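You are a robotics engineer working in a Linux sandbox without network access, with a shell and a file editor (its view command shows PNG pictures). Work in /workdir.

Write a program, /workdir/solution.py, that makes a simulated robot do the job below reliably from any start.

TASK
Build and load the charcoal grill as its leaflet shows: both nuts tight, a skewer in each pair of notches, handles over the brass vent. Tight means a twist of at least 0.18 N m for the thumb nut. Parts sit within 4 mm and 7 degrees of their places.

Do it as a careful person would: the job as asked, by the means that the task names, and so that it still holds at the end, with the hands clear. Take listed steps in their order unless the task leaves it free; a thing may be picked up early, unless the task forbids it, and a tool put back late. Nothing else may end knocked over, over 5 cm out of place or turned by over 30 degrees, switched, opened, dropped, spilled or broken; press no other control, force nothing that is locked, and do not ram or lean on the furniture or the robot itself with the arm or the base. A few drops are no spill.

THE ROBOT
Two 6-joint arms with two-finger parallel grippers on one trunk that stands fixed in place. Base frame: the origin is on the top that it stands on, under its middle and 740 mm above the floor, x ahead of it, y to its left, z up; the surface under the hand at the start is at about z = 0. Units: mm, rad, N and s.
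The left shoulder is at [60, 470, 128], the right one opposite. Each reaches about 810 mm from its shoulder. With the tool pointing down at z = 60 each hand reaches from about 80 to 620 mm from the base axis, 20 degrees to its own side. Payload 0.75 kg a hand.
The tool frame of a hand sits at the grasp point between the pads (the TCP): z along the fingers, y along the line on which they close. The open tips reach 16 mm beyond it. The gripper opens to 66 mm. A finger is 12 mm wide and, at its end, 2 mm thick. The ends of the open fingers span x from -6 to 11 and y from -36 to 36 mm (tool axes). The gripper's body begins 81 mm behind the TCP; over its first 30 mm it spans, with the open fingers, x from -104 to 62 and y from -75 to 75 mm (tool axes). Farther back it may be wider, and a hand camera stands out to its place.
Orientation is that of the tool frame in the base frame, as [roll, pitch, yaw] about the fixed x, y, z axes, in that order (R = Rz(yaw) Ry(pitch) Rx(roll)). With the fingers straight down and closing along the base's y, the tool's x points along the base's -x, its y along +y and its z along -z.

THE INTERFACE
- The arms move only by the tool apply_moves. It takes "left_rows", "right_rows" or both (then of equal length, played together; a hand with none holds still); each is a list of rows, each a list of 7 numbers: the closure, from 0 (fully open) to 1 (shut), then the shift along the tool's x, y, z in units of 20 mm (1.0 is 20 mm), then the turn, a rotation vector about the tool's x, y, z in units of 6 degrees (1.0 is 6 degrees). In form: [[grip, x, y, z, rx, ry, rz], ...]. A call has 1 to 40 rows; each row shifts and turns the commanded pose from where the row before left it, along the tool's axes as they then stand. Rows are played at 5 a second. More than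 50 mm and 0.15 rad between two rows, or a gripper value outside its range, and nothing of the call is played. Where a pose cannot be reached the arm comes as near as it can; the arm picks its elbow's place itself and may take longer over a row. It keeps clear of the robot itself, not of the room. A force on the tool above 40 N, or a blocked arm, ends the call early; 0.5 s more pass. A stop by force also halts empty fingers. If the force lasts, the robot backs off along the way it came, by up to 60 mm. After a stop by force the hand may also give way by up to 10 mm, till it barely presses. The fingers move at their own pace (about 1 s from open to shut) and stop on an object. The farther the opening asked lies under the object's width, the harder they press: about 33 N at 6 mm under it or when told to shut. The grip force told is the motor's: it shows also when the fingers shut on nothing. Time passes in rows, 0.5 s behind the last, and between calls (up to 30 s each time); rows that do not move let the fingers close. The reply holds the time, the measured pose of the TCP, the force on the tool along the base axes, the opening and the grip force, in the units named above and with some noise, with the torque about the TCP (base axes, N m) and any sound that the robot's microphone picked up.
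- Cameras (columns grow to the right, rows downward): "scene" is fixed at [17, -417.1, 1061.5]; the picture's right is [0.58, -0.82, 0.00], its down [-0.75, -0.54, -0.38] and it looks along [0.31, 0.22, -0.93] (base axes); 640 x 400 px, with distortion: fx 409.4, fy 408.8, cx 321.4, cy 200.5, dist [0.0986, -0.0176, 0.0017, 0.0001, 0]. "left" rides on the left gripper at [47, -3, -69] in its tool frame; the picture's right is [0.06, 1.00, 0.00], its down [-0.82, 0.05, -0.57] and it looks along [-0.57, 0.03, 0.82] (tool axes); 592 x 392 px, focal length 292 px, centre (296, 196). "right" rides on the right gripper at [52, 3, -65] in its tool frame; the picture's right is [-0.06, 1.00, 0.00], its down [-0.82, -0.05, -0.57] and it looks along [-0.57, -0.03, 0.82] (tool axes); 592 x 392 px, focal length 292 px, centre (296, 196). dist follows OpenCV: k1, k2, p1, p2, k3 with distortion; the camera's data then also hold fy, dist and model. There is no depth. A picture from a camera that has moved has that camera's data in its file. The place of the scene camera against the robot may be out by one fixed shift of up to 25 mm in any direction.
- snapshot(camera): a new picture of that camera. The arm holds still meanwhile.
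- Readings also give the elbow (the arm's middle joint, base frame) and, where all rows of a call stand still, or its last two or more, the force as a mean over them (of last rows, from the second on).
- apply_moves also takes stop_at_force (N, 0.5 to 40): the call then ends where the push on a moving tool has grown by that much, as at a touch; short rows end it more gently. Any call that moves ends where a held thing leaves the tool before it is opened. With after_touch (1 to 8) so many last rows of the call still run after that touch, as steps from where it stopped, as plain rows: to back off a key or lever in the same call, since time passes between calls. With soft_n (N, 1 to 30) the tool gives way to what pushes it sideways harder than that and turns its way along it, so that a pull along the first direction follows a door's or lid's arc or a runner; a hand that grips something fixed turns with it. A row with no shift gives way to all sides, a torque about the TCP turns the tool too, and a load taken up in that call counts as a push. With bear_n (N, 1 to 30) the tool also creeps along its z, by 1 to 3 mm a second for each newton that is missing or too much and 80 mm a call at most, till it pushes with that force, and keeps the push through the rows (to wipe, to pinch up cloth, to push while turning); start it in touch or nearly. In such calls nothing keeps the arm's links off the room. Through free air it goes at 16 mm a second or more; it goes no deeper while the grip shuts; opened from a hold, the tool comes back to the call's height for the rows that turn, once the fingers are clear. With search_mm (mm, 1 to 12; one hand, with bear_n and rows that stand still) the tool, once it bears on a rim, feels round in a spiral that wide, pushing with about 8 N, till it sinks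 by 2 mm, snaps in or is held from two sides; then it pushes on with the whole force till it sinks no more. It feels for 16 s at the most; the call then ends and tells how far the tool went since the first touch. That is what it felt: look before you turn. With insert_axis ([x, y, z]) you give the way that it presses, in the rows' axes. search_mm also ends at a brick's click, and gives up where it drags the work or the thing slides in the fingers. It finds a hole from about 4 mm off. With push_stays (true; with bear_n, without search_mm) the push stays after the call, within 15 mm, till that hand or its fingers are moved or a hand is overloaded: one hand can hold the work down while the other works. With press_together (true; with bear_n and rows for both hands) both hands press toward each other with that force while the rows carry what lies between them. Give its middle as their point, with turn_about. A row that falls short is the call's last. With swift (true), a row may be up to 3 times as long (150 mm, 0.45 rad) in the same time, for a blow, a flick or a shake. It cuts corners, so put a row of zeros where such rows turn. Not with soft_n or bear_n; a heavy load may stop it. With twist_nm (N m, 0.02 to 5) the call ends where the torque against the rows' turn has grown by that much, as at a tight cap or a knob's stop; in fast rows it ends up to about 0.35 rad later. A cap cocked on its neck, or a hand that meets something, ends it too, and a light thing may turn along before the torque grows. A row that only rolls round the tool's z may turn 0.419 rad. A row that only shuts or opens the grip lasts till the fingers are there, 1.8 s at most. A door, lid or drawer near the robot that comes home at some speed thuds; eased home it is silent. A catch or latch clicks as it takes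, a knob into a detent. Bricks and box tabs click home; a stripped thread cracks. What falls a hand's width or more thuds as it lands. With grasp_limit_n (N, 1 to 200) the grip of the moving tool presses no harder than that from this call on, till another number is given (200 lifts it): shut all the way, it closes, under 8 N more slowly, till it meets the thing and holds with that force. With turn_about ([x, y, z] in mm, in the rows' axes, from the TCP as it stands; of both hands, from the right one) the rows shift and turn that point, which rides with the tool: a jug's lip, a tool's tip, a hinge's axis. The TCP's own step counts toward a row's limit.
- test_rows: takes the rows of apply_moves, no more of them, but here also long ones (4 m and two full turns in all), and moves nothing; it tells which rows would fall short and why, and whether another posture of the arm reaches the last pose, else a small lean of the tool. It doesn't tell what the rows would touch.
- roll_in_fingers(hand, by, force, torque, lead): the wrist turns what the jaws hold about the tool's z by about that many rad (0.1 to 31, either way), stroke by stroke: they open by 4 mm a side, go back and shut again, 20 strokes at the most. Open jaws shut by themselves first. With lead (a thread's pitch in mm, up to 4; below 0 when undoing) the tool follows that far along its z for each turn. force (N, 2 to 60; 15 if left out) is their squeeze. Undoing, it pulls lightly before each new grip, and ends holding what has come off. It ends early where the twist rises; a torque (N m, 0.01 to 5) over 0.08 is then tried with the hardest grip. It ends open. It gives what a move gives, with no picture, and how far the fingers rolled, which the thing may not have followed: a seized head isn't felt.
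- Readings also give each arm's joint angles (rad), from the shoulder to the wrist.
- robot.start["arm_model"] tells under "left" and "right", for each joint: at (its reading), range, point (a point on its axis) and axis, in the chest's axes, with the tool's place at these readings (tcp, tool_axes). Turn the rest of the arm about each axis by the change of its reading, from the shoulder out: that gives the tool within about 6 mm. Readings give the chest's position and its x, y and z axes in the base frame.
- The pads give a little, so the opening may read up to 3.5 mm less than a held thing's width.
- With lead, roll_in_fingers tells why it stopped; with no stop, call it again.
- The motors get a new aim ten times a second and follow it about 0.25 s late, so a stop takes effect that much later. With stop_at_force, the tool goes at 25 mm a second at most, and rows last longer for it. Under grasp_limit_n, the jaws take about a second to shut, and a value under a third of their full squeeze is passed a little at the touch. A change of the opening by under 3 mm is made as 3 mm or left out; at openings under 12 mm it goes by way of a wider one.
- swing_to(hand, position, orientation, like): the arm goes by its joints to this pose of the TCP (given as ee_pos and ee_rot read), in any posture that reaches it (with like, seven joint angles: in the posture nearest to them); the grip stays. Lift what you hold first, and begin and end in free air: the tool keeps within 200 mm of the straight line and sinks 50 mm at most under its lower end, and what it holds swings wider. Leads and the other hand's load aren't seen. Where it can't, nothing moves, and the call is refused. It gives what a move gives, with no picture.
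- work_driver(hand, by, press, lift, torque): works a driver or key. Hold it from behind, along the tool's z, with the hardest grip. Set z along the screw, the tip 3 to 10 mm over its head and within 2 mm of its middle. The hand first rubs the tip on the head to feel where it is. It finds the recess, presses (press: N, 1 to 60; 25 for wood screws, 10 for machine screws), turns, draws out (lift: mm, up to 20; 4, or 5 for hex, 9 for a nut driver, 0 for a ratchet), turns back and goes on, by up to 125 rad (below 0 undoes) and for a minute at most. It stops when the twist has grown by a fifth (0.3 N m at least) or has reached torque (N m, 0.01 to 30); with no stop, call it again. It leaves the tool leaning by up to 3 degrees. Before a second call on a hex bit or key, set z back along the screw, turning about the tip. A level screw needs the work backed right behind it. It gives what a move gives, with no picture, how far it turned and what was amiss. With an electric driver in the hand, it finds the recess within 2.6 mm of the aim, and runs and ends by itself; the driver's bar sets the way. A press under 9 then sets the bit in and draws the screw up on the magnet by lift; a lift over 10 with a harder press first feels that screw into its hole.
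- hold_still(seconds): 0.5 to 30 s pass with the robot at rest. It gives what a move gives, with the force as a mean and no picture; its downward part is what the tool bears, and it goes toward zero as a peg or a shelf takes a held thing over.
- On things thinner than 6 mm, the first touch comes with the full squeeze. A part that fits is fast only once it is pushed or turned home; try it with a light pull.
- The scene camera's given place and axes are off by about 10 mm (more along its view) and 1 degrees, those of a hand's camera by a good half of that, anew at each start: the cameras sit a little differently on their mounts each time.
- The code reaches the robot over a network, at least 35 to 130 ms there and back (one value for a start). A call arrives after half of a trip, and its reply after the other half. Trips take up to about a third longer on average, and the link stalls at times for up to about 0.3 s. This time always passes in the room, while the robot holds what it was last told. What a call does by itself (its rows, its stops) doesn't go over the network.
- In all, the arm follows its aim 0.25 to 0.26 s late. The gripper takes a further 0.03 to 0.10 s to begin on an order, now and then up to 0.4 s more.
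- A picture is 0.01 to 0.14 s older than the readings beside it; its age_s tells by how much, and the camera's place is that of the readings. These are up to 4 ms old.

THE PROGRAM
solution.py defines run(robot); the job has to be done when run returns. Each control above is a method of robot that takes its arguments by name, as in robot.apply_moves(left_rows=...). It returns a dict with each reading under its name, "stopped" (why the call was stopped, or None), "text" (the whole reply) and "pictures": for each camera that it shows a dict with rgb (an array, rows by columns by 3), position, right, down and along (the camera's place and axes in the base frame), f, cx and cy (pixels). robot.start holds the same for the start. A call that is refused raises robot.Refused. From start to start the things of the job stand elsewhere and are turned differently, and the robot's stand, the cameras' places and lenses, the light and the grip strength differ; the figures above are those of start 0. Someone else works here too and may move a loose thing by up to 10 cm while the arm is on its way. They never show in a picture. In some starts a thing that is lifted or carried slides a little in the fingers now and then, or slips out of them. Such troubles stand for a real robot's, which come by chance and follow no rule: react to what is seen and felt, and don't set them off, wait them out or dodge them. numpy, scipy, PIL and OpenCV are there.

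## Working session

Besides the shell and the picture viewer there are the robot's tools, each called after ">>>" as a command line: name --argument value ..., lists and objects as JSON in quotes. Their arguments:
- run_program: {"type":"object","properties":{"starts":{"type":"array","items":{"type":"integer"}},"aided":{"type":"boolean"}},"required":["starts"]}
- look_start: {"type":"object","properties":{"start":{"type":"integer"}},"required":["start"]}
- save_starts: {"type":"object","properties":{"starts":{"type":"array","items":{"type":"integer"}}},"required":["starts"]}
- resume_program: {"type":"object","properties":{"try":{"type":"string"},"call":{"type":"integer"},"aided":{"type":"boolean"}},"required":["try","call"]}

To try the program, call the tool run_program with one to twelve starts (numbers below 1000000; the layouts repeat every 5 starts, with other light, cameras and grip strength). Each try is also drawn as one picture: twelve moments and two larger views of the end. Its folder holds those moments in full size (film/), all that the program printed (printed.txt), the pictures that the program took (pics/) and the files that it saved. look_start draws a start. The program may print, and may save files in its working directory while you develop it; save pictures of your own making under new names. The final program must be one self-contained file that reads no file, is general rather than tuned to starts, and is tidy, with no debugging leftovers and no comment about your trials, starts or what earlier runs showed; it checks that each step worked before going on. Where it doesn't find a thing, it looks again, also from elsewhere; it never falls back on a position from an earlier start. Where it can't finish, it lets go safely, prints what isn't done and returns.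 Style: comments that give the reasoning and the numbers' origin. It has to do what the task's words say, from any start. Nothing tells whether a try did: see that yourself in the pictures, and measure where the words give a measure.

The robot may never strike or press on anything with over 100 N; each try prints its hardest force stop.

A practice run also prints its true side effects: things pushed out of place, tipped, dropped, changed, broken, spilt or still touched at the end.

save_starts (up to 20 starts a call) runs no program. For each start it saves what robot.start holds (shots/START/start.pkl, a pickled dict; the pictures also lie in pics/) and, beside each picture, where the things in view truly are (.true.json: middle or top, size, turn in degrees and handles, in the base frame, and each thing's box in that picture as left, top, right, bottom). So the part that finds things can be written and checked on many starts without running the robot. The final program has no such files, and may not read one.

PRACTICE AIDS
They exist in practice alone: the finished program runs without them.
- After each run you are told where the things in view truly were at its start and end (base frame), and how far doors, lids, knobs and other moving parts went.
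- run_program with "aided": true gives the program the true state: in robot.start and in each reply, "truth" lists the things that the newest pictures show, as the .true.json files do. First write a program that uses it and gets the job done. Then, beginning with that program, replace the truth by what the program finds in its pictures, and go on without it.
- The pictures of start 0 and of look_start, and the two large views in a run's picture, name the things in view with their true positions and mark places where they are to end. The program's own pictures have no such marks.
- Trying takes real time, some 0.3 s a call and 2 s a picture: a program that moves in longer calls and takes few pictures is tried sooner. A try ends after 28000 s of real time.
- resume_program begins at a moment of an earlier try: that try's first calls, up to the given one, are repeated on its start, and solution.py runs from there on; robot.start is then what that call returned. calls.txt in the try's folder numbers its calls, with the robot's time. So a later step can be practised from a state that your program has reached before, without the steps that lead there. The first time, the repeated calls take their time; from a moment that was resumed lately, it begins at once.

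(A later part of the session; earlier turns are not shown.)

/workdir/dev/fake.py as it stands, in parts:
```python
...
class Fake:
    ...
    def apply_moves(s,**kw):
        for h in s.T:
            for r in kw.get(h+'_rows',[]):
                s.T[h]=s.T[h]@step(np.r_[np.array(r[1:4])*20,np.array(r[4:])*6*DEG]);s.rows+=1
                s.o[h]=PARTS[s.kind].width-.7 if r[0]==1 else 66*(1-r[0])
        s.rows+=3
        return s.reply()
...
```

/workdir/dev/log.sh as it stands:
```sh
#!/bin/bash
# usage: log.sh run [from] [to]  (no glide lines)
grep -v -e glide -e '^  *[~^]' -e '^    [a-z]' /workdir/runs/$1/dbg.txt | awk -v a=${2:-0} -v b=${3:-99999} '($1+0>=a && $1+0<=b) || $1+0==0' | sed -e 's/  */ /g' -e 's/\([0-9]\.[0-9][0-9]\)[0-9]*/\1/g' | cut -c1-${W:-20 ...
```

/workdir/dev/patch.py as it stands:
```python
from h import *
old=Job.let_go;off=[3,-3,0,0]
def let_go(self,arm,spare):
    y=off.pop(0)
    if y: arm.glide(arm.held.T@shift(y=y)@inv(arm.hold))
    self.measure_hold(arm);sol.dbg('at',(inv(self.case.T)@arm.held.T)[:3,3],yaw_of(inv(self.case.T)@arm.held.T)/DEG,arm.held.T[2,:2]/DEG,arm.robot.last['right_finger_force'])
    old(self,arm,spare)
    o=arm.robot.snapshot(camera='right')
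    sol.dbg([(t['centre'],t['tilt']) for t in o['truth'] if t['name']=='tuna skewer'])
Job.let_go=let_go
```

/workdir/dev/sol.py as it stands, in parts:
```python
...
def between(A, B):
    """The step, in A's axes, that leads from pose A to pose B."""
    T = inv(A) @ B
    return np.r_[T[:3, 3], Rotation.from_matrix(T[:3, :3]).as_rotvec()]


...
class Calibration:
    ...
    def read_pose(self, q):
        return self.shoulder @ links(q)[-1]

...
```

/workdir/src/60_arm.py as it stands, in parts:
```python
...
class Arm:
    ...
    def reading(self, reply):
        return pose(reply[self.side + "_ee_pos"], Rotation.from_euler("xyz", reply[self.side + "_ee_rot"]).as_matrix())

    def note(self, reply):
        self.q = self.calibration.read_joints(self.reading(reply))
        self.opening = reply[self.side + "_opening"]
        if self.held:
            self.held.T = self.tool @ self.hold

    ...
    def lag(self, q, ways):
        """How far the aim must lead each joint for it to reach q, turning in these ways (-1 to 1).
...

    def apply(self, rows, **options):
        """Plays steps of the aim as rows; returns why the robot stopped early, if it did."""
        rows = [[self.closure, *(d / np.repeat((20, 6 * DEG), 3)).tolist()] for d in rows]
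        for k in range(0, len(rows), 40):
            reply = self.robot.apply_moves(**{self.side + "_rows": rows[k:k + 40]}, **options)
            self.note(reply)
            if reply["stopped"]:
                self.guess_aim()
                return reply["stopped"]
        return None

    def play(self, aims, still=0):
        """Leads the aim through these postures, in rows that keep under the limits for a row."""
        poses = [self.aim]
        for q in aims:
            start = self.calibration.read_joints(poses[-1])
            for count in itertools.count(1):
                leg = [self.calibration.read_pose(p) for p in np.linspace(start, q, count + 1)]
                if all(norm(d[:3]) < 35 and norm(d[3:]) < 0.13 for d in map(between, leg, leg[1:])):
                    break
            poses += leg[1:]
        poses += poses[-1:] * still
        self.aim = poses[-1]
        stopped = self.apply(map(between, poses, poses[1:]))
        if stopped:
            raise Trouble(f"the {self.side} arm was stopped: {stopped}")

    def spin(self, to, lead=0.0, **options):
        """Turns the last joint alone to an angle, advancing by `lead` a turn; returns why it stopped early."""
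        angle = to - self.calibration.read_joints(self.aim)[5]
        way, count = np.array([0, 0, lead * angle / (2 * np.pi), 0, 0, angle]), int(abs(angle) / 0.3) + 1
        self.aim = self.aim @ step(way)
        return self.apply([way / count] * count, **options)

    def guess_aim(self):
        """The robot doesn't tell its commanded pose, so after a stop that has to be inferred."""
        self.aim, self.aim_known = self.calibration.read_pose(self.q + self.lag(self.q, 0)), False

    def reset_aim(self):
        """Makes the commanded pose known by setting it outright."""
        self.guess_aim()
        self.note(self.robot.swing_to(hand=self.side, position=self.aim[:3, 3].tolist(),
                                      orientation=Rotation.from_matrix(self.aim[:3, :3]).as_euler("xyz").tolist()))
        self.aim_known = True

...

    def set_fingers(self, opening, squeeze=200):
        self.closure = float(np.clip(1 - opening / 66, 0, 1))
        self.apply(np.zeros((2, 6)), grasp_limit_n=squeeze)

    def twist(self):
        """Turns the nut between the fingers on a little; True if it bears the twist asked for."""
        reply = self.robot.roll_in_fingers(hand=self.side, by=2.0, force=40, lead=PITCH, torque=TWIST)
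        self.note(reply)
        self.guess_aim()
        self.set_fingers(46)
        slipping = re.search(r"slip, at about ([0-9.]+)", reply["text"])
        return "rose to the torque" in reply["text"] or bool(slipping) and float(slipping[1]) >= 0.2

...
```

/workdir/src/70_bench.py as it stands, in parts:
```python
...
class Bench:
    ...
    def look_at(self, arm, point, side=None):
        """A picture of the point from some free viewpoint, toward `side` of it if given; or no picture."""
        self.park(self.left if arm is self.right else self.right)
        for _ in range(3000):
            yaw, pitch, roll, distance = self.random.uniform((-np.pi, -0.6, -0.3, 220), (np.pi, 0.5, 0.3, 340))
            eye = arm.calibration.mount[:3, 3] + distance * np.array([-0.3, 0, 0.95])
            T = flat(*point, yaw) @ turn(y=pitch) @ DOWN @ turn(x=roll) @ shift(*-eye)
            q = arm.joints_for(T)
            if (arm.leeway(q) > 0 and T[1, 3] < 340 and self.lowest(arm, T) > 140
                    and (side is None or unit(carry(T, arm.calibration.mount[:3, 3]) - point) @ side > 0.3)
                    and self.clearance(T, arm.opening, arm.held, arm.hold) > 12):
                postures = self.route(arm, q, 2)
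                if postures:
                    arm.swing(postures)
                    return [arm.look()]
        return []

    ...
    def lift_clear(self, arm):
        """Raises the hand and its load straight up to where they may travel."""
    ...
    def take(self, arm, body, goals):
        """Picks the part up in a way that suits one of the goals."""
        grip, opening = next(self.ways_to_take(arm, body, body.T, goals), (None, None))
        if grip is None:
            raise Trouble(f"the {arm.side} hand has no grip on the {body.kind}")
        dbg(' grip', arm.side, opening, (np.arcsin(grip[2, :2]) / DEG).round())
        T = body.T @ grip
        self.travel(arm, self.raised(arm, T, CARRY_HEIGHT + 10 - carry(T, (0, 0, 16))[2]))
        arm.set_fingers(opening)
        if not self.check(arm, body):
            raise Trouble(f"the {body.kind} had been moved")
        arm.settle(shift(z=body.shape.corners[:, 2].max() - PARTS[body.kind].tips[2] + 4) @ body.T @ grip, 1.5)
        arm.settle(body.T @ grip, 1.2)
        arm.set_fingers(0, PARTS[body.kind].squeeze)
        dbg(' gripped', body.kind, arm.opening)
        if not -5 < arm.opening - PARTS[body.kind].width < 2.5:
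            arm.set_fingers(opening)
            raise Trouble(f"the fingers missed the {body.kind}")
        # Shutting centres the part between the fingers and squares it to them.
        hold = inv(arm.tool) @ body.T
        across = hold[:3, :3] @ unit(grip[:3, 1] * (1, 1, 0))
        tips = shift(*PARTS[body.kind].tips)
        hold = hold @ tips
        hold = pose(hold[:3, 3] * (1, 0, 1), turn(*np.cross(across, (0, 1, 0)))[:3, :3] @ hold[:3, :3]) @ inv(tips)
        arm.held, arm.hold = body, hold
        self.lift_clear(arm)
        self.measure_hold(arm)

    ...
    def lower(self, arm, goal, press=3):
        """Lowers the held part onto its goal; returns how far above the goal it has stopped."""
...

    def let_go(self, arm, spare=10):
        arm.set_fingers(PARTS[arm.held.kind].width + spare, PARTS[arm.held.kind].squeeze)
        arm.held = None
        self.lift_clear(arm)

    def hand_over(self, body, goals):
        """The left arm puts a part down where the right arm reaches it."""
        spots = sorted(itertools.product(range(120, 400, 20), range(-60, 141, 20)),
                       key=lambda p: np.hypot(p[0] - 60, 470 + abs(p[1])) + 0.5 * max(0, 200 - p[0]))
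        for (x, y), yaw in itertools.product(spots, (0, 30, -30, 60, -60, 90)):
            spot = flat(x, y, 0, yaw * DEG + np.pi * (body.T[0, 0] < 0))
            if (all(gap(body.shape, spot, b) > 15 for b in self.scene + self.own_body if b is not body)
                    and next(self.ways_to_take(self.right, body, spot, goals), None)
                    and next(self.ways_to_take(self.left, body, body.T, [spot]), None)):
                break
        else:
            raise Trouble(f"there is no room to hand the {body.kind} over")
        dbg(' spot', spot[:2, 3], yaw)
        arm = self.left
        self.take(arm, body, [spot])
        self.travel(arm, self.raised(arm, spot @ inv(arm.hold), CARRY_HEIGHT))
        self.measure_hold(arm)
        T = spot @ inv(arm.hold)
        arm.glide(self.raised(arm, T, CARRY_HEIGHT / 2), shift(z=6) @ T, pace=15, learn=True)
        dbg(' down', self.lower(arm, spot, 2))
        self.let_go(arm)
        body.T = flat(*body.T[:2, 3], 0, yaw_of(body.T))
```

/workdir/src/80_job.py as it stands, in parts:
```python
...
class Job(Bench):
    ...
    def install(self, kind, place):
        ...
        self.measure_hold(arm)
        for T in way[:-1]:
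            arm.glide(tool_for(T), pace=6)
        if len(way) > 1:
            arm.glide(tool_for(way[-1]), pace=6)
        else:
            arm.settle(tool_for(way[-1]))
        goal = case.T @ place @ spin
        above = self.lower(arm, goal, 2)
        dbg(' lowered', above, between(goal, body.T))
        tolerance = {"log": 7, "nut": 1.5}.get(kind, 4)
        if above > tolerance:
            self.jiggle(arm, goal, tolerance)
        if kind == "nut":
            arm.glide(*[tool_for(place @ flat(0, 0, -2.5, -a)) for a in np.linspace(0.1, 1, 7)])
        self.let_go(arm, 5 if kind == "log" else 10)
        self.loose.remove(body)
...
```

View /workdir/v/a.png

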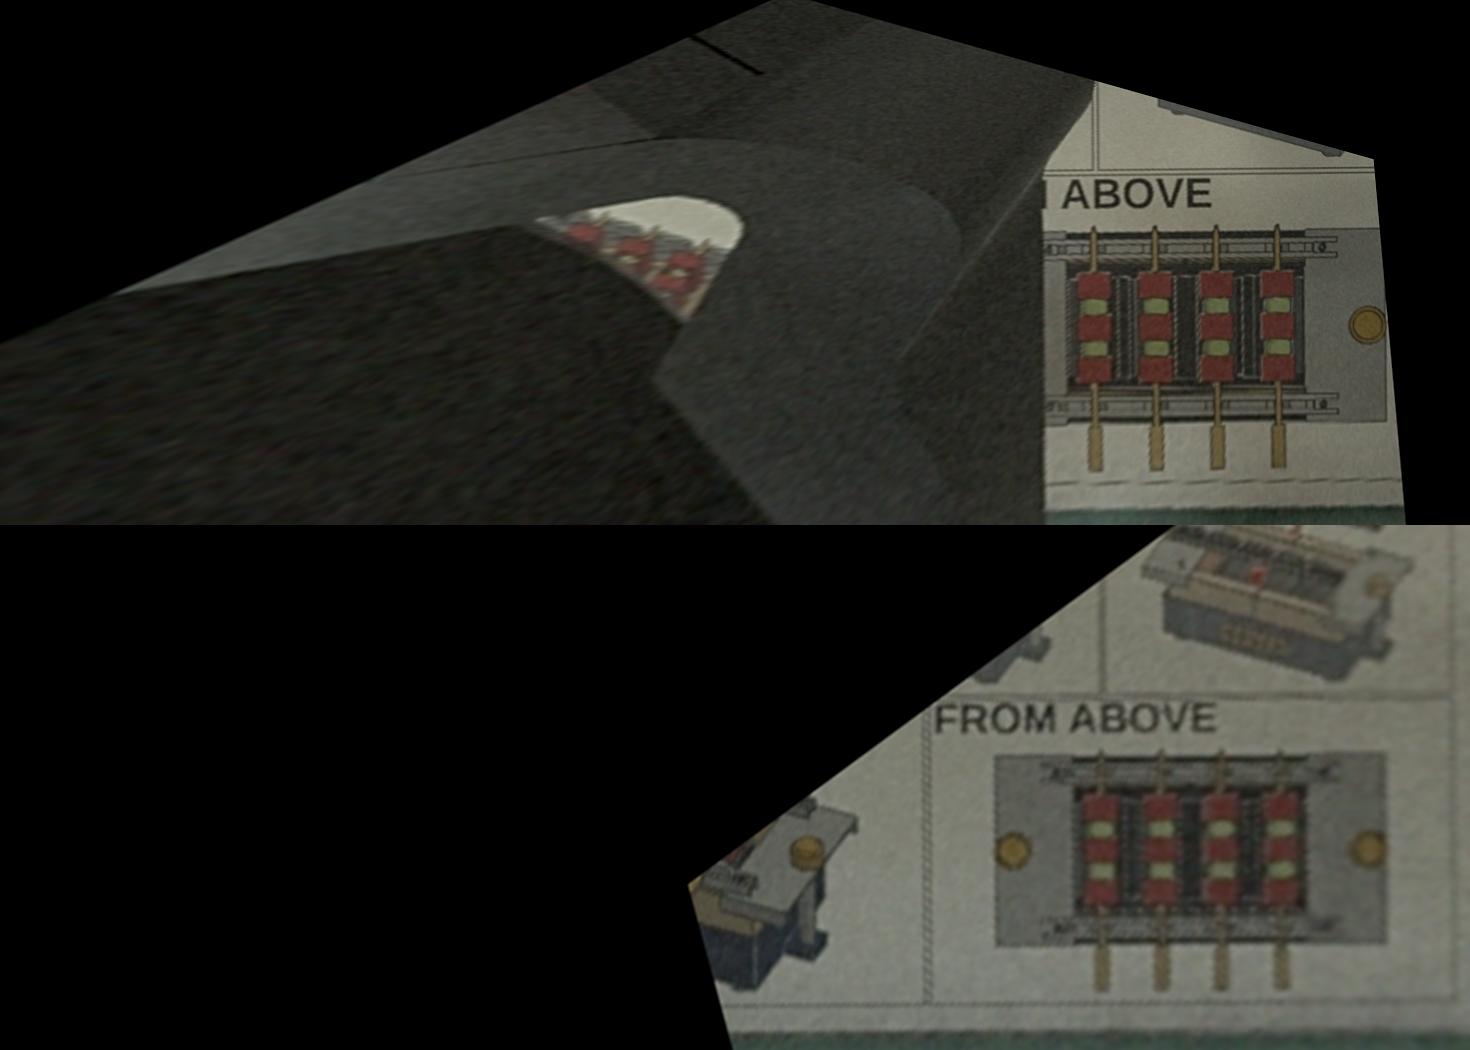

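```bash
cd /workdir && python - <<'EOF'
p='src/60_arm.py';s=open(p).read()
old=s[s.index("    def apply(self"):s.index("    def play(self")]
new='''    def row(self, d=np.zeros(6)):
        return [self.closure, *(d / np.repeat((20, 6 * DEG), 3)).tolist()]

    def apply(self, rows, **options):
        """Plays rows; returns why the robot stopped early, if it did."""
        for k in range(0, len(rows), 40):
            reply = self.robot.apply_moves(**{self.side + "_rows": rows[k:k + 40]}, **options)
            self.note(reply)
            if reply["stopped"]:
                self.aim, self.aim_known = self.reading(reply), False
                return reply["stopped"]
        return None

'''
s=s.replace(old,new)
s=s.replace("self.apply(map(between, poses, poses[1:]))","self.apply([self.row(d) for d in map(between, poses, poses[1:])])")
s=s.replace("self.apply([way / count] * count, **options)","self.apply([self.row(way / count)] * count, **options)")
old=s[s.index("    def guess_aim(self"):s.index("        self.note(self.robot.swing_to")]
new='''    def neutral_aim(self):
        """The aim at which the arm stays where it is without pushing on anything."""
        return self.calibration.read_pose(self.q + self.lag(self.q, 0))

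    def reset_aim(self):
        """The robot doesn't tell its commanded pose; at first and after a stop it is set outright."""
        self.aim = self.neutral_aim()
'''
s=s.replace(old,new)
old=s[s.index("    def set_fingers(self"):s.index("    def twist(self")]
new='''    def set_fingers(self, opening, squeeze=200):
        """Works the fingers, first easing the arm so that it neither sinks nor springs aside."""
        before, self.aim = self.aim, self.neutral_aim()
        easing = self.row(between(before, self.aim))
        self.closure = float(np.clip(1 - opening / 66, 0, 1))
        self.apply([easing, self.row(), self.row()], grasp_limit_n=squeeze)

'''
s=s.replace(old,new)
s=s.replace("        self.guess_aim()\n        self.set_fingers(46)","        self.aim, self.aim_known = self.neutral_aim(), False\n        self.set_fingers(46)")
open(p,'w').write(s)

p='src/70_bench.py';s=open(p).read()
s=s.replace("        arm.set_fingers(opening)\n        if not self.check","        arm.set_fingers(opening, PARTS[body.kind].squeeze)\n        if not self.check")
old=s[s.index("    def let_go(self"):s.index("    def hand_over(self")]
new='''    def let_go(self, arm, spare=10):
        """Eases the squeeze before opening, or the springy pads would flick a light part."""
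        arm.set_fingers(0, 2)
        dbg(' eased', arm.opening, arm.robot.last[arm.side + '_finger_force'])
        arm.set_fingers(PARTS[arm.held.kind].width + spare, 2)
        arm.held = None
        self.lift_clear(arm)

'''
s=s.replace(old,new)
s=s.replace("""        for _ in range(3000):
""","""        if arm.closure and not arm.held:
            arm.set_fingers(66)
        for _ in range(3000):
""")
open(p,'w').write(s)
p='src/80_job.py';s=open(p).read()
s=s.replace("above = self.lower(arm, goal, 2)","above = self.lower(arm, goal, {'log': -3, 'skewer': 0.5}.get(kind, 1.5))")
open(p,'w').write(s)
EOF
sed -i 's/off=\[3,-3,0,0\]/off=[0,0,0,0]/' dev/patch.py; grep -n guess_aim src/*; cd dev; python -c "import h"
```

```text
(no output)
```

>>> resume_program --try "027_start21" --call 821 --aided true

```text
start 21: the program ran to its end; ended at 1901 s after 109 calls; force stops 0; side effects: none; picture: runs/034_start21/film.png
truly, at the start (base frame, mm): grill case middle [286.0, -145.0, 53.0], turned -78.0 degrees; long firebrick middle [182.0, 18.0, 39.0], turned 6.0 degrees; long firebrick middle [187.0, 81.0, 39.0], turned -29.0 degrees; long firebrick middle [460.0, 85.0, 39.0], turned -5.0 degrees; long firebrick middle [365.0, 133.0, 39.0], turned 1.0 degrees; short firebrick middle [159.0, 186.0, 39.0], turned 18.0 degrees; short firebrick middle [437.0, 221.0, 39.0], turned -21.0 degrees; fire grate middle [527.0, -399.0, 9.0], turned -82.0 degrees; charcoal log middle [496.0, 6.0, 13.0], turned 5.0 degrees; charcoal log middle [504.0, -94.0, 13.0], turned 5.0 degrees; charcoal log middle [515.0, -245.0, 13.0], turned 20.0 degrees; brick clamp middle [172.0, 288.0, 14.0], turned -65.0 degrees; brick clamp middle [382.0, 326.0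, 14.0], turned -87.0 degrees; skewer rest middle [401.0, -82.0, 10.0], turned -79.0 degrees; skewer rest middle [458.0, -57.0, 10.0], turned -88.0 degrees; tuna skewer middle [350.0, -379.0, 15.0], turned -85.0 degrees
truly, at the end (base frame, mm): grill case middle [284.0, -146.0, 53.0], turned -78.0 degrees; long firebrick middle [348.0, -188.0, 55.0], turned 102.0 degrees; long firebrick middle [325.0, -82.0, 55.0], turned -78.0 degrees; long firebrick middle [222.0, -105.0, 55.0], turned -78.0 degrees; long firebrick middle [244.0, -210.0, 55.0], turned 102.0 degrees; short firebrick middle [306.0, -242.0, 55.0], turned -168.0 degrees; fire grate middle [285.0, -148.0, 49.0], turned -78.0 degrees; charcoal log middle [276.0, -94.0, 60.0], turned -78.0 degrees; charcoal log middle [297.0, -200.0, 60.0], turned -78.0 degrees; charcoal log middle [287.0, -147.0, 60.0], turned -78.0 degrees; brick clamp middle [308.0, -253.0, 95.0], turned -78.0 degrees; brick clamp middle [262.0, -38.0, 95.0], turned 101.0 degrees; skewer rest middle [338.0, -136.0, 107.0], turned -78.0 degrees; skewer rest middle [232.0, -158.0, 107.0], turned -78.0 degrees; tuna skewer middle [255.0, -88.0, 110.0], turned -78.0 degrees; tuna skewer middle [264.0, -130.0, 110.0], turned -78.0 degrees
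```

```bash
cd /workdir && dev/log.sh 034_start21 | grep -v -e sight -e grill -e check -e hold -e "grip r"
```

```text
821 == STEP 16 skewer t 0 real 0 cpu 1
827 gripped skewer 7.4
838 lowered -0.29 [-0.4 0.2 -0.3 -0. 0. 0. ]
839 at [-63.2 -0.3 100.3] 89.92 [-0.2 -0.2] 18.3
840 eased 7.4 18.7
843 [([255.0, -88.0, 110.0], 11)]
849 placed skewer [-2.4 -0.9 0.5 -6.2 0.2 -0.2] (0.80, 670)
849 == STEP 17 skewer t 1746.5 real 49 cpu 2
855 gripped skewer 7.4
866 lowered 0.18 [ 0. 0.3 0.2 -0. -0. 0. ]
867 at [-21.4 0.2 100.4] 90.07 [ 0.2 -0.2] 19.3
868 eased 7.4 19.5
871 [([255.0, -88.0, 110.0], 11), ([264.0, -130.0, 110.0], 11)]
877 placed skewer [-2.4 0.4 0.4 7.1 0. -0.1] (0.81, 738)
877 == STEP 18 skewer t 1799.0 real 103 cpu 4
883 gripped skewer 7.4
892 lowered -0.34 [ 0.1 -1.1 -0.3 -0. -0. -0. ]
893 at [ 22. -0.3 100.4] 90.10 [-0. -0.3] 19.1
894 eased 7.4 19.5
897 [([255.0, -88.0, 110.0], 11), ([264.0, -130.0, 110.0], 11)]
903 placed skewer [-1.8 -3.2 0.7 -9.1 0.1 -0.4] (0.84, 739)
903 == STEP 19 skewer t 1848.3 real 154 cpu 6
910 gripped skewer 7.8
919 lowered -0.43 [-0.1 -0.4 -0.4 0. -0. -0. ]
920 at [ 63.5 -0.3 100.3] 89.82 [0. 0.5] 16.6
921 eased 7.6 15.3
924 [([255.0, -88.0, 110.0], 11)]
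930 placed skewer [-2.1 0.1 0.7 6.3 0.2 0. ] (0.86, 716)
```

```bash
cd /workdir && ls && wc -l src/*.py && cat src/10_geo.py src/20_parts.py src/30_kin.py
```

```text
dev
pics
runs
shots
solution.py
src
start0
v
  138 src/10_geo.py
   93 src/20_parts.py
   97 src/30_kin.py
  228 src/40_view.py
  181 src/50_find.py
  164 src/60_arm.py
  298 src/70_bench.py
  174 src/80_job.py
 1373 total
import collections
import functools
import itertools
import re

import cv2
import numpy as np
from scipy.spatial import ConvexHull
from scipy.spatial.transform import Rotation

DEG = np.pi / 180
norm = np.linalg.norm


# ---------------------------------------------------------------- geometry
# A pose is a 4 x 4 matrix in mm. A step is a shift and a rotation vector.

def pose(p=(0, 0, 0), R=np.eye(3)):
    T = np.eye(4)
    T[:3, 3], T[:3, :3] = p, R
    return T


def inv(T):
    return pose(-T[:3, :3].T @ T[:3, 3], T[:3, :3].T)


def carry(T, points):
    return np.asarray(points, float) @ T[:3, :3].T + T[:3, 3]


def shift(x=0, y=0, z=0):
    return pose((x, y, z))


def turn(x=0, y=0, z=0):
    return pose(R=cv2.Rodrigues(np.array([x, y, z], float))[0])


def flat(x, y, z=0, yaw=0):
    return shift(x, y, z) @ turn(z=yaw)


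def step(d):
    return shift(*d[:3]) @ turn(*d[3:])


def between(A, B):
    """The step, in A's axes, that leads from pose A to pose B."""
    T = inv(A) @ B
    return np.r_[T[:3, 3], Rotation.from_matrix(T[:3, :3]).as_rotvec()]


def yaw_of(T):
    return np.arctan2(T[1, 0], T[0, 0])


def unit(v):
    return v / (norm(v, axis=-1, keepdims=True) + 1e-12)


def box(x0, x1, y0, y1, z0, z1):
    return np.array(list(itertools.product((x0, x1), (y0, y1), (z0, z1))), float)


def loft(*layers):
    """Corners of a solid through level rectangles (x0, x1, y0, y1, z)."""
    return np.vstack([box(*layer, layer[4])[::2] for layer in layers])


def lathe(x, y, *rings, sides=16):
    """Corners of an upright round solid through rings (radius, z)."""
    angles = np.arange(sides) * 2 * np.pi / sides
    return np.array([[x + r * np.cos(a), y + r * np.sin(a), z] for r, z in rings for a in angles])


class Shape:
    """A union of convex solids, with points sampled along its true edges."""

    def __init__(self, solids, spacing=3.0, crease=37 * DEG):
        self.solids = solids
        self.planes, self.spheres, samples = [], [], []
        for k, corners in enumerate(solids):
            hull = ConvexHull(corners)
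            faces = hull.equations
            self.planes.append(np.unique(faces.round(5), axis=0))
            self.spheres.append(self.sphere(corners))
            for a, neighbours in enumerate(hull.neighbors):
                for j, b in enumerate(neighbours):
                    if b < a or faces[a, :3] @ faces[b, :3] > 0.9999:
                        continue
                    p, q = corners[np.delete(hull.simplices[a], j)]
                    n = max(1, round(norm(q - p) / spacing))
                    samples += [[*(p + (q - p) * t), *unit(q - p), *faces[a, :3], *faces[b, :3], k]
                                for t in (np.arange(n) + 0.5) / n]
        samples = np.array(samples)
        points, _, left, right, owner = np.split(samples, [3, 6, 9, 12], axis=1)
        # An edge is false where another solid covers it or continues one of its faces.
        for k, planes in enumerate(self.planes):
            for probe in (points + 0.3 * left - 0.1 * right, points + 0.3 * right - 0.1 * left):
                covered = (probe @ planes[:, :3].T + planes[:, 3] < 0.02).all(1)
                owner[covered & (owner[:, 0] != k)] = -1
        self.points, self.along, self.left, self.right, _ = np.split(
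            samples[owner[:, 0] >= 0], [3, 6, 9, 12], axis=1)
        # Facets of a round surface show only where they form its outline.
        self.smooth = (self.left * self.right).sum(1) > np.cos(crease)
        self.corners = np.vstack(solids)
        self.centre, self.radius = self.sphere(self.corners)

    @staticmethod
    def sphere(corners):
        centre = (corners.min(0) + corners.max(0)) / 2
        return centre, norm(corners - centre, axis=1).max()

    def hides(self, eye, points, margin):
        """Which of the points (own frame) lie behind the shape, grown by margin."""
        length = norm(points - eye, axis=1)
        rays = (points - eye) / length[:, None]

        def near(centre, radius):
            t = rays @ (centre - eye)
            return (norm(centre - eye) ** 2 - t * t < (radius + margin) ** 2) & (t - radius < length)

        hidden = np.zeros(len(points), bool)
        if near(self.centre, self.radius).any():
            for planes, sphere in zip(self.planes, self.spheres):
                i = np.nonzero(near(*sphere) & ~hidden)[0]
                if len(i):
                    slope = rays[i] @ planes[:, :3].T + 1e-12
                    t = -(planes[:, :3] @ eye + planes[:, 3] - margin) / slope
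                    enter = np.where(slope < 0, t, 0).max(1)
                    leave = np.where(slope > 0, t, 1e9).min(1)
                    hidden[i] = (enter < leave - 0.1) & (enter < length[i] - 0.6 - 3 * max(margin, 0))
        return hidden

    def distance(self, points):
        """A lower bound on each point's distance from the shape; below 0 inside."""
        return np.min([(points @ p[:, :3].T + p[:, 3]).max(1) for p in self.planes], axis=0)


# ---------------------------------------------------------------- the kit
# Sizes are those of the kit's parts, in mm. Each part's frame lies under its middle.

def case_solids():
    solids = [box(-110.5, 110.5, -65.5, 65.5, 11, FLOOR),
              loft((-87.7, 87.7, -42.7, 42.7, FLOOR), (-87.7, 87.7, -42.7, 42.7, HEARTH - 2.2),
                   (-86.2, 86.2, -41.2, 41.2, HEARTH))]
    for s in (-1, 1):
        solids += [loft(*[(-110.5, 110.5, s * 65.5, s * y, z) for y, z in ((62.5, 11), (62.5, RIM - 2), (63.8, RIM))]),
                   loft(*[(s * 110.5, s * x, -65.5, 65.5, z) for x, z in ((107.5, 11), (107.5, RIM - 2), (108.8, RIM))]),
                   box(s * 110.5, s * 136, -13.6, 13.6, 11, 20),
                   lathe(s * STUD_X, 0, (6.05, 20), (6.05, BRICK_TOP)),
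                   lathe(s * STUD_X, 0, (2.5, BRICK_TOP), (2.5, STUD_TOP), sides=12)]
    return solids


def grate_solids():
    solids = []
    for s in (-1, 1):
        solids += [box(-86.5, 86.5, s * 34, s * 41.5, 0, 8), box(s * 79, s * 86.5, -34, 34, 0, 8)]
        solids += [box(s * x - 1.75, s * x + 1.75, -34, 34, 0, 18) for x in (17.5, 37.5, 72.5)]
        solids += [box(s * x - 2.75, s * x + 2.75, -34, 34, 0, 8) for x in (5.5, 27.5, 49.5, 60.5)]
    return solids


def log_solids():
    section = ((15, 13), (-15, 13), (7.5, 0), (-7.5, 0), (7.5, 26), (-7.5, 26))
    return [np.array([[x, y, z] for x in (-34.7, 34.7) for y, z in section])]


def clamp_solids():
    """Length along x; the hole lies toward -y and the pins toward +y."""
    solids = [box(-66.3, 66.3, -27.5, 27.5, 12, 15)]
    for s in (-1, 1):
        solids += [box(s * 63.3, s * 66.3, -27.5, 27.5, 0, 12),
                   lathe(s * PIN_Y, 15.5, (2.5, 15), (2.5, 25.5), (1.7, 27), sides=12)]
    return solids


def rest_solids():
    solids = [box(-88, 88, -7, 7, 0, 12)]
    solids += [box(s * 88, s * 104, t * 3.4, t * 7, 0, 12) for s in (-1, 1) for t in (-1, 1)]
    gaps = (-90, *NOTCHES, 90)
    return solids + [loft((a + 3, b - 3, -3, 3, 12), (a + 8, b - 8, -3, 3, 20)) for a, b in zip(gaps, gaps[1:])]


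def skewer_solids():
    """The frame lies under the middle cube; the handle points toward -x."""
    def rod(radius, x0, x1):
        return lathe(0, 10.5, (radius, x0), (radius, x1), sides=12)[:, [2, 0, 1]]

    return ([box(x - 8.75, x + 8.75, -10.6, 10.6, 0.5, 20.5) for x in (-28.5, 0, 28.5)]
            + [rod(8.7, -20, 20), rod(2, -69, 69), box(-99, -69, -4.1, 4.1, 8.7, 12.3)])


FLOOR, HEARTH, RIM, BRICK_TOP, CLAMP_TOP, STUD_TOP = 16.5, 40.5, 62.5, 94.5, 97.3, 107
STUD_X, PIN_Y, NOTCHES = 125, 54, (-63, -21, 21, 63)
PITCH, THREAD = 1.0, 6.7  # a nut goes down 1 mm a turn, and this far from where it first bites
TWIST = 0.23  # N m: safely over the 0.18 asked for, and under the 0.28 at which the pads slip on a nut
SHAPES = {
    "case": Shape(case_solids(), 4),
    "long brick": Shape([box(-53, 53, -9, 9, 0, 78)]),
    "short brick": Shape([box(-43, 43, -9, 9, 0, 78)]),
    "grate": Shape(grate_solids(), 5),
    "log": Shape(log_solids(), crease=70 * DEG),
    "clamp": Shape(clamp_solids()),
    "nut": Shape([lathe(0, 0, (12.8, 0), (12.8, 13), (10.2, 16), sides=32)]),
    "rest": Shape(rest_solids()),
    "skewer": Shape(skewer_solids()),
    # An A3 sheet that leans back by 30 degrees; its frame lies at the middle of its foot.
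    "leaflet": Shape([carry(turn(y=30 * DEG), box(0, 2, -210, 210, 0, 297))], 6),
    # The hand cameras see only a wall's foot; higher up, room is left for a window sill.
    "wall": Shape([box(0, 200, -900, 900, -100, 900), box(-60, 0, -900, 900, 370, 900)], 500),
    "clutter": Shape([box(0, 900, -900, 900, -200, 0)], 500),
    "mast": Shape([lathe(0, 0, (55, 0), (55, 60), sides=8), lathe(0, 0, (30, 60), (30, 900), sides=8)], 30),
    "arm stand": Shape([lathe(0, 0, (105, 0), (105, 25), (70, 80), (70, 170))], 30),
}

# How a part is taken: where the fingertips go in its frame, the tool's turns about the
# vertical in degrees, the part's width between the fingers and the openings to come with.
Part = collections.namedtuple("Part", "mass tips turns width openings squeeze", defaults=[200])
PARTS = {
    "long brick": Part(0.15, (0, 0, 54), (0, 180), 18, (44, 30)),
    "short brick": Part(0.12, (0, 0, 54), (0, 180), 18, (44, 30)),
    "grate": Part(0.15, (0, 0, 10), (90, 270), 38.5, (52,)),
    "log": Part(0.03, (0, 0, 8), (0, 180), 30, (50, 40)),
    "clamp": Part(0.08, (0, 0, 4), (0, 180), 55, (66,)),
    "nut": Part(0.03, (0, 0, 3), range(0, 360, 30), 25.6, (46, 34)),
    "rest": Part(0.08, (0, 0, 2.5), (0, 180), 14, (34, 22)),
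    "skewer": Part(0.03, (-80, 0, 5), (0,), 8, (22,), 10),
}


# ---------------------------------------------------------------- arm geometry
# Six joints: waist, shoulder, elbow, forearm roll, wrist pitch, wrist roll. The link
# lengths are those of the robot's arm model. Poses here are relative to the shoulder.

UPPER_ARM, FOREARM, HAND = np.array([60.0, 0, 300]), 300.0, 200.0
DOWN = turn(y=np.pi)


def links(q):
    """The frames of upper arm, forearm, forearm roll, wrist and tool."""
    upper = turn(z=q[0]) @ turn(y=q[1])
    fore = upper @ shift(*UPPER_ARM) @ turn(y=q[2])
    roll = fore @ turn(z=q[3])
    wrist = roll @ shift(z=FOREARM) @ turn(y=q[4])
    return upper, fore, roll, wrist, wrist @ shift(z=HAND) @ turn(z=q[5])


def joints(T):
    """Joint angles of a tool pose, with the elbow up; out of reach the arm is stretched."""
    wrist = T[:3, 3] - HAND * T[:3, 2]
    a, b, d = norm(UPPER_ARM), FOREARM, norm(wrist)
    kink = np.arctan2(UPPER_ARM[0], UPPER_ARM[2])
    waist = np.arctan2(wrist[1], wrist[0])
    shoulder = (np.arctan2(norm(wrist[:2]), wrist[2]) - kink
                - np.arccos(np.clip((a * a + d * d - b * b) / (2 * a * d), -1, 1)))
    elbow = np.pi + kink - np.arccos(np.clip((a * a + b * b - d * d) / (2 * a * b), -1, 1))
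    M = inv(turn(z=waist) @ turn(y=shoulder + elbow)) @ T
    return np.array([waist, shoulder, elbow, np.arctan2(M[1, 2], M[0, 2]),
                     np.arccos(np.clip(M[2, 2], -1, 1)), np.arctan2(M[2, 1], -M[2, 0])])


def weight_torques(q, load=0.0):
    """Gravity's torque on each joint in N m, from rough link masses and a load in kg."""
    upper, fore, roll, wrist, tool = links(q)
    masses = [(0.79, carry(upper, 0.68 * UPPER_ARM)), (0.33, carry(fore, (0, 0, 120))),
              (0.41, carry(roll, (0, 0, 240))), (0.12, carry(wrist, (0, 0, 45))),
              (0.62, carry(tool, (-20, 0, -110))), (load, tool[:3, 3])]
    torques = np.zeros(6)
    for j, (frame, column) in enumerate(((upper, 1), (fore, 1), (roll, 2), (wrist, 1), (tool, 2))):
        lever = sum(kg * (centre - frame[:3, 3]) for kg, centre in masses[j:])
        torques[j + 1] = 0.00981 * (lever[0] * frame[1, column] - lever[1] * frame[0, column])
    return torques


class Calibration:
    """Maps an arm's readings to where its tool and camera truly are.

    The unknowns are six joint zeros, the stand's pose, the camera's pose on its mount and
    how far each joint bends per N m. SPREAD is their size before anything is seen, after
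    the tolerances stated for the robot.
    """

    SPREAD = np.r_[[0.04] * 6, [6] * 3, [0.008] * 3, [5] * 3, [0.012] * 3, [0.004] * 6]

    def __init__(self, shoulder, mount):
        self.shoulder, self.mount = shoulder, mount
        self.errors = np.zeros(len(self.SPREAD))

    def read_joints(self, reading):
        return joints(inv(self.shoulder) @ reading)

    def read_pose(self, q):
        return self.shoulder @ links(q)[-1]

    def bend(self, q, errors):
        return errors[:6] + errors[18:24] * weight_torques(q)

    def tool(self, q, change=0):
        errors = self.errors + change
        return self.shoulder @ step(errors[6:12]) @ links(q + self.bend(q, errors))[-1]

    def camera_in_tool(self, change=0):
        return self.mount @ step((self.errors + change)[12:18])

    def camera(self, q, change=0):
        return self.tool(q, change) @ self.camera_in_tool(change)

    def camera_slopes(self, q):
        """The camera's step per unit of each unknown."""
        here = self.camera(q)
        changes = np.diag(self.SPREAD * 0.01)
        return np.array([between(here, self.camera(q, c)) / c.sum() for c in changes]).T

    def joints_for(self, T):
        """The joint readings at which the tool truly has pose T."""
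        q = joints(inv(self.shoulder @ step(self.errors[6:12])) @ T)
        return q - self.bend(q - self.bend(q, self.errors), self.errors)


def finger_solids(opening):
    """Both fingers in the tool frame: a tapering blade on a round root."""
    blade = np.vstack([box(-1.5, 8.5, 0, 1.5, 16, 16)[::2],
                       [[-23, 4.5, -60], [29, 4.5, -60], [24.5, 33.5, -60], [-23, 33.5, -60]]])
    root = box(0, 26, 11, 45, -75, -44)
    return [(solid + (0, opening / 2, 0)) * (1, s, 1) for solid in (blade, root) for s in (-1, 1)]
```

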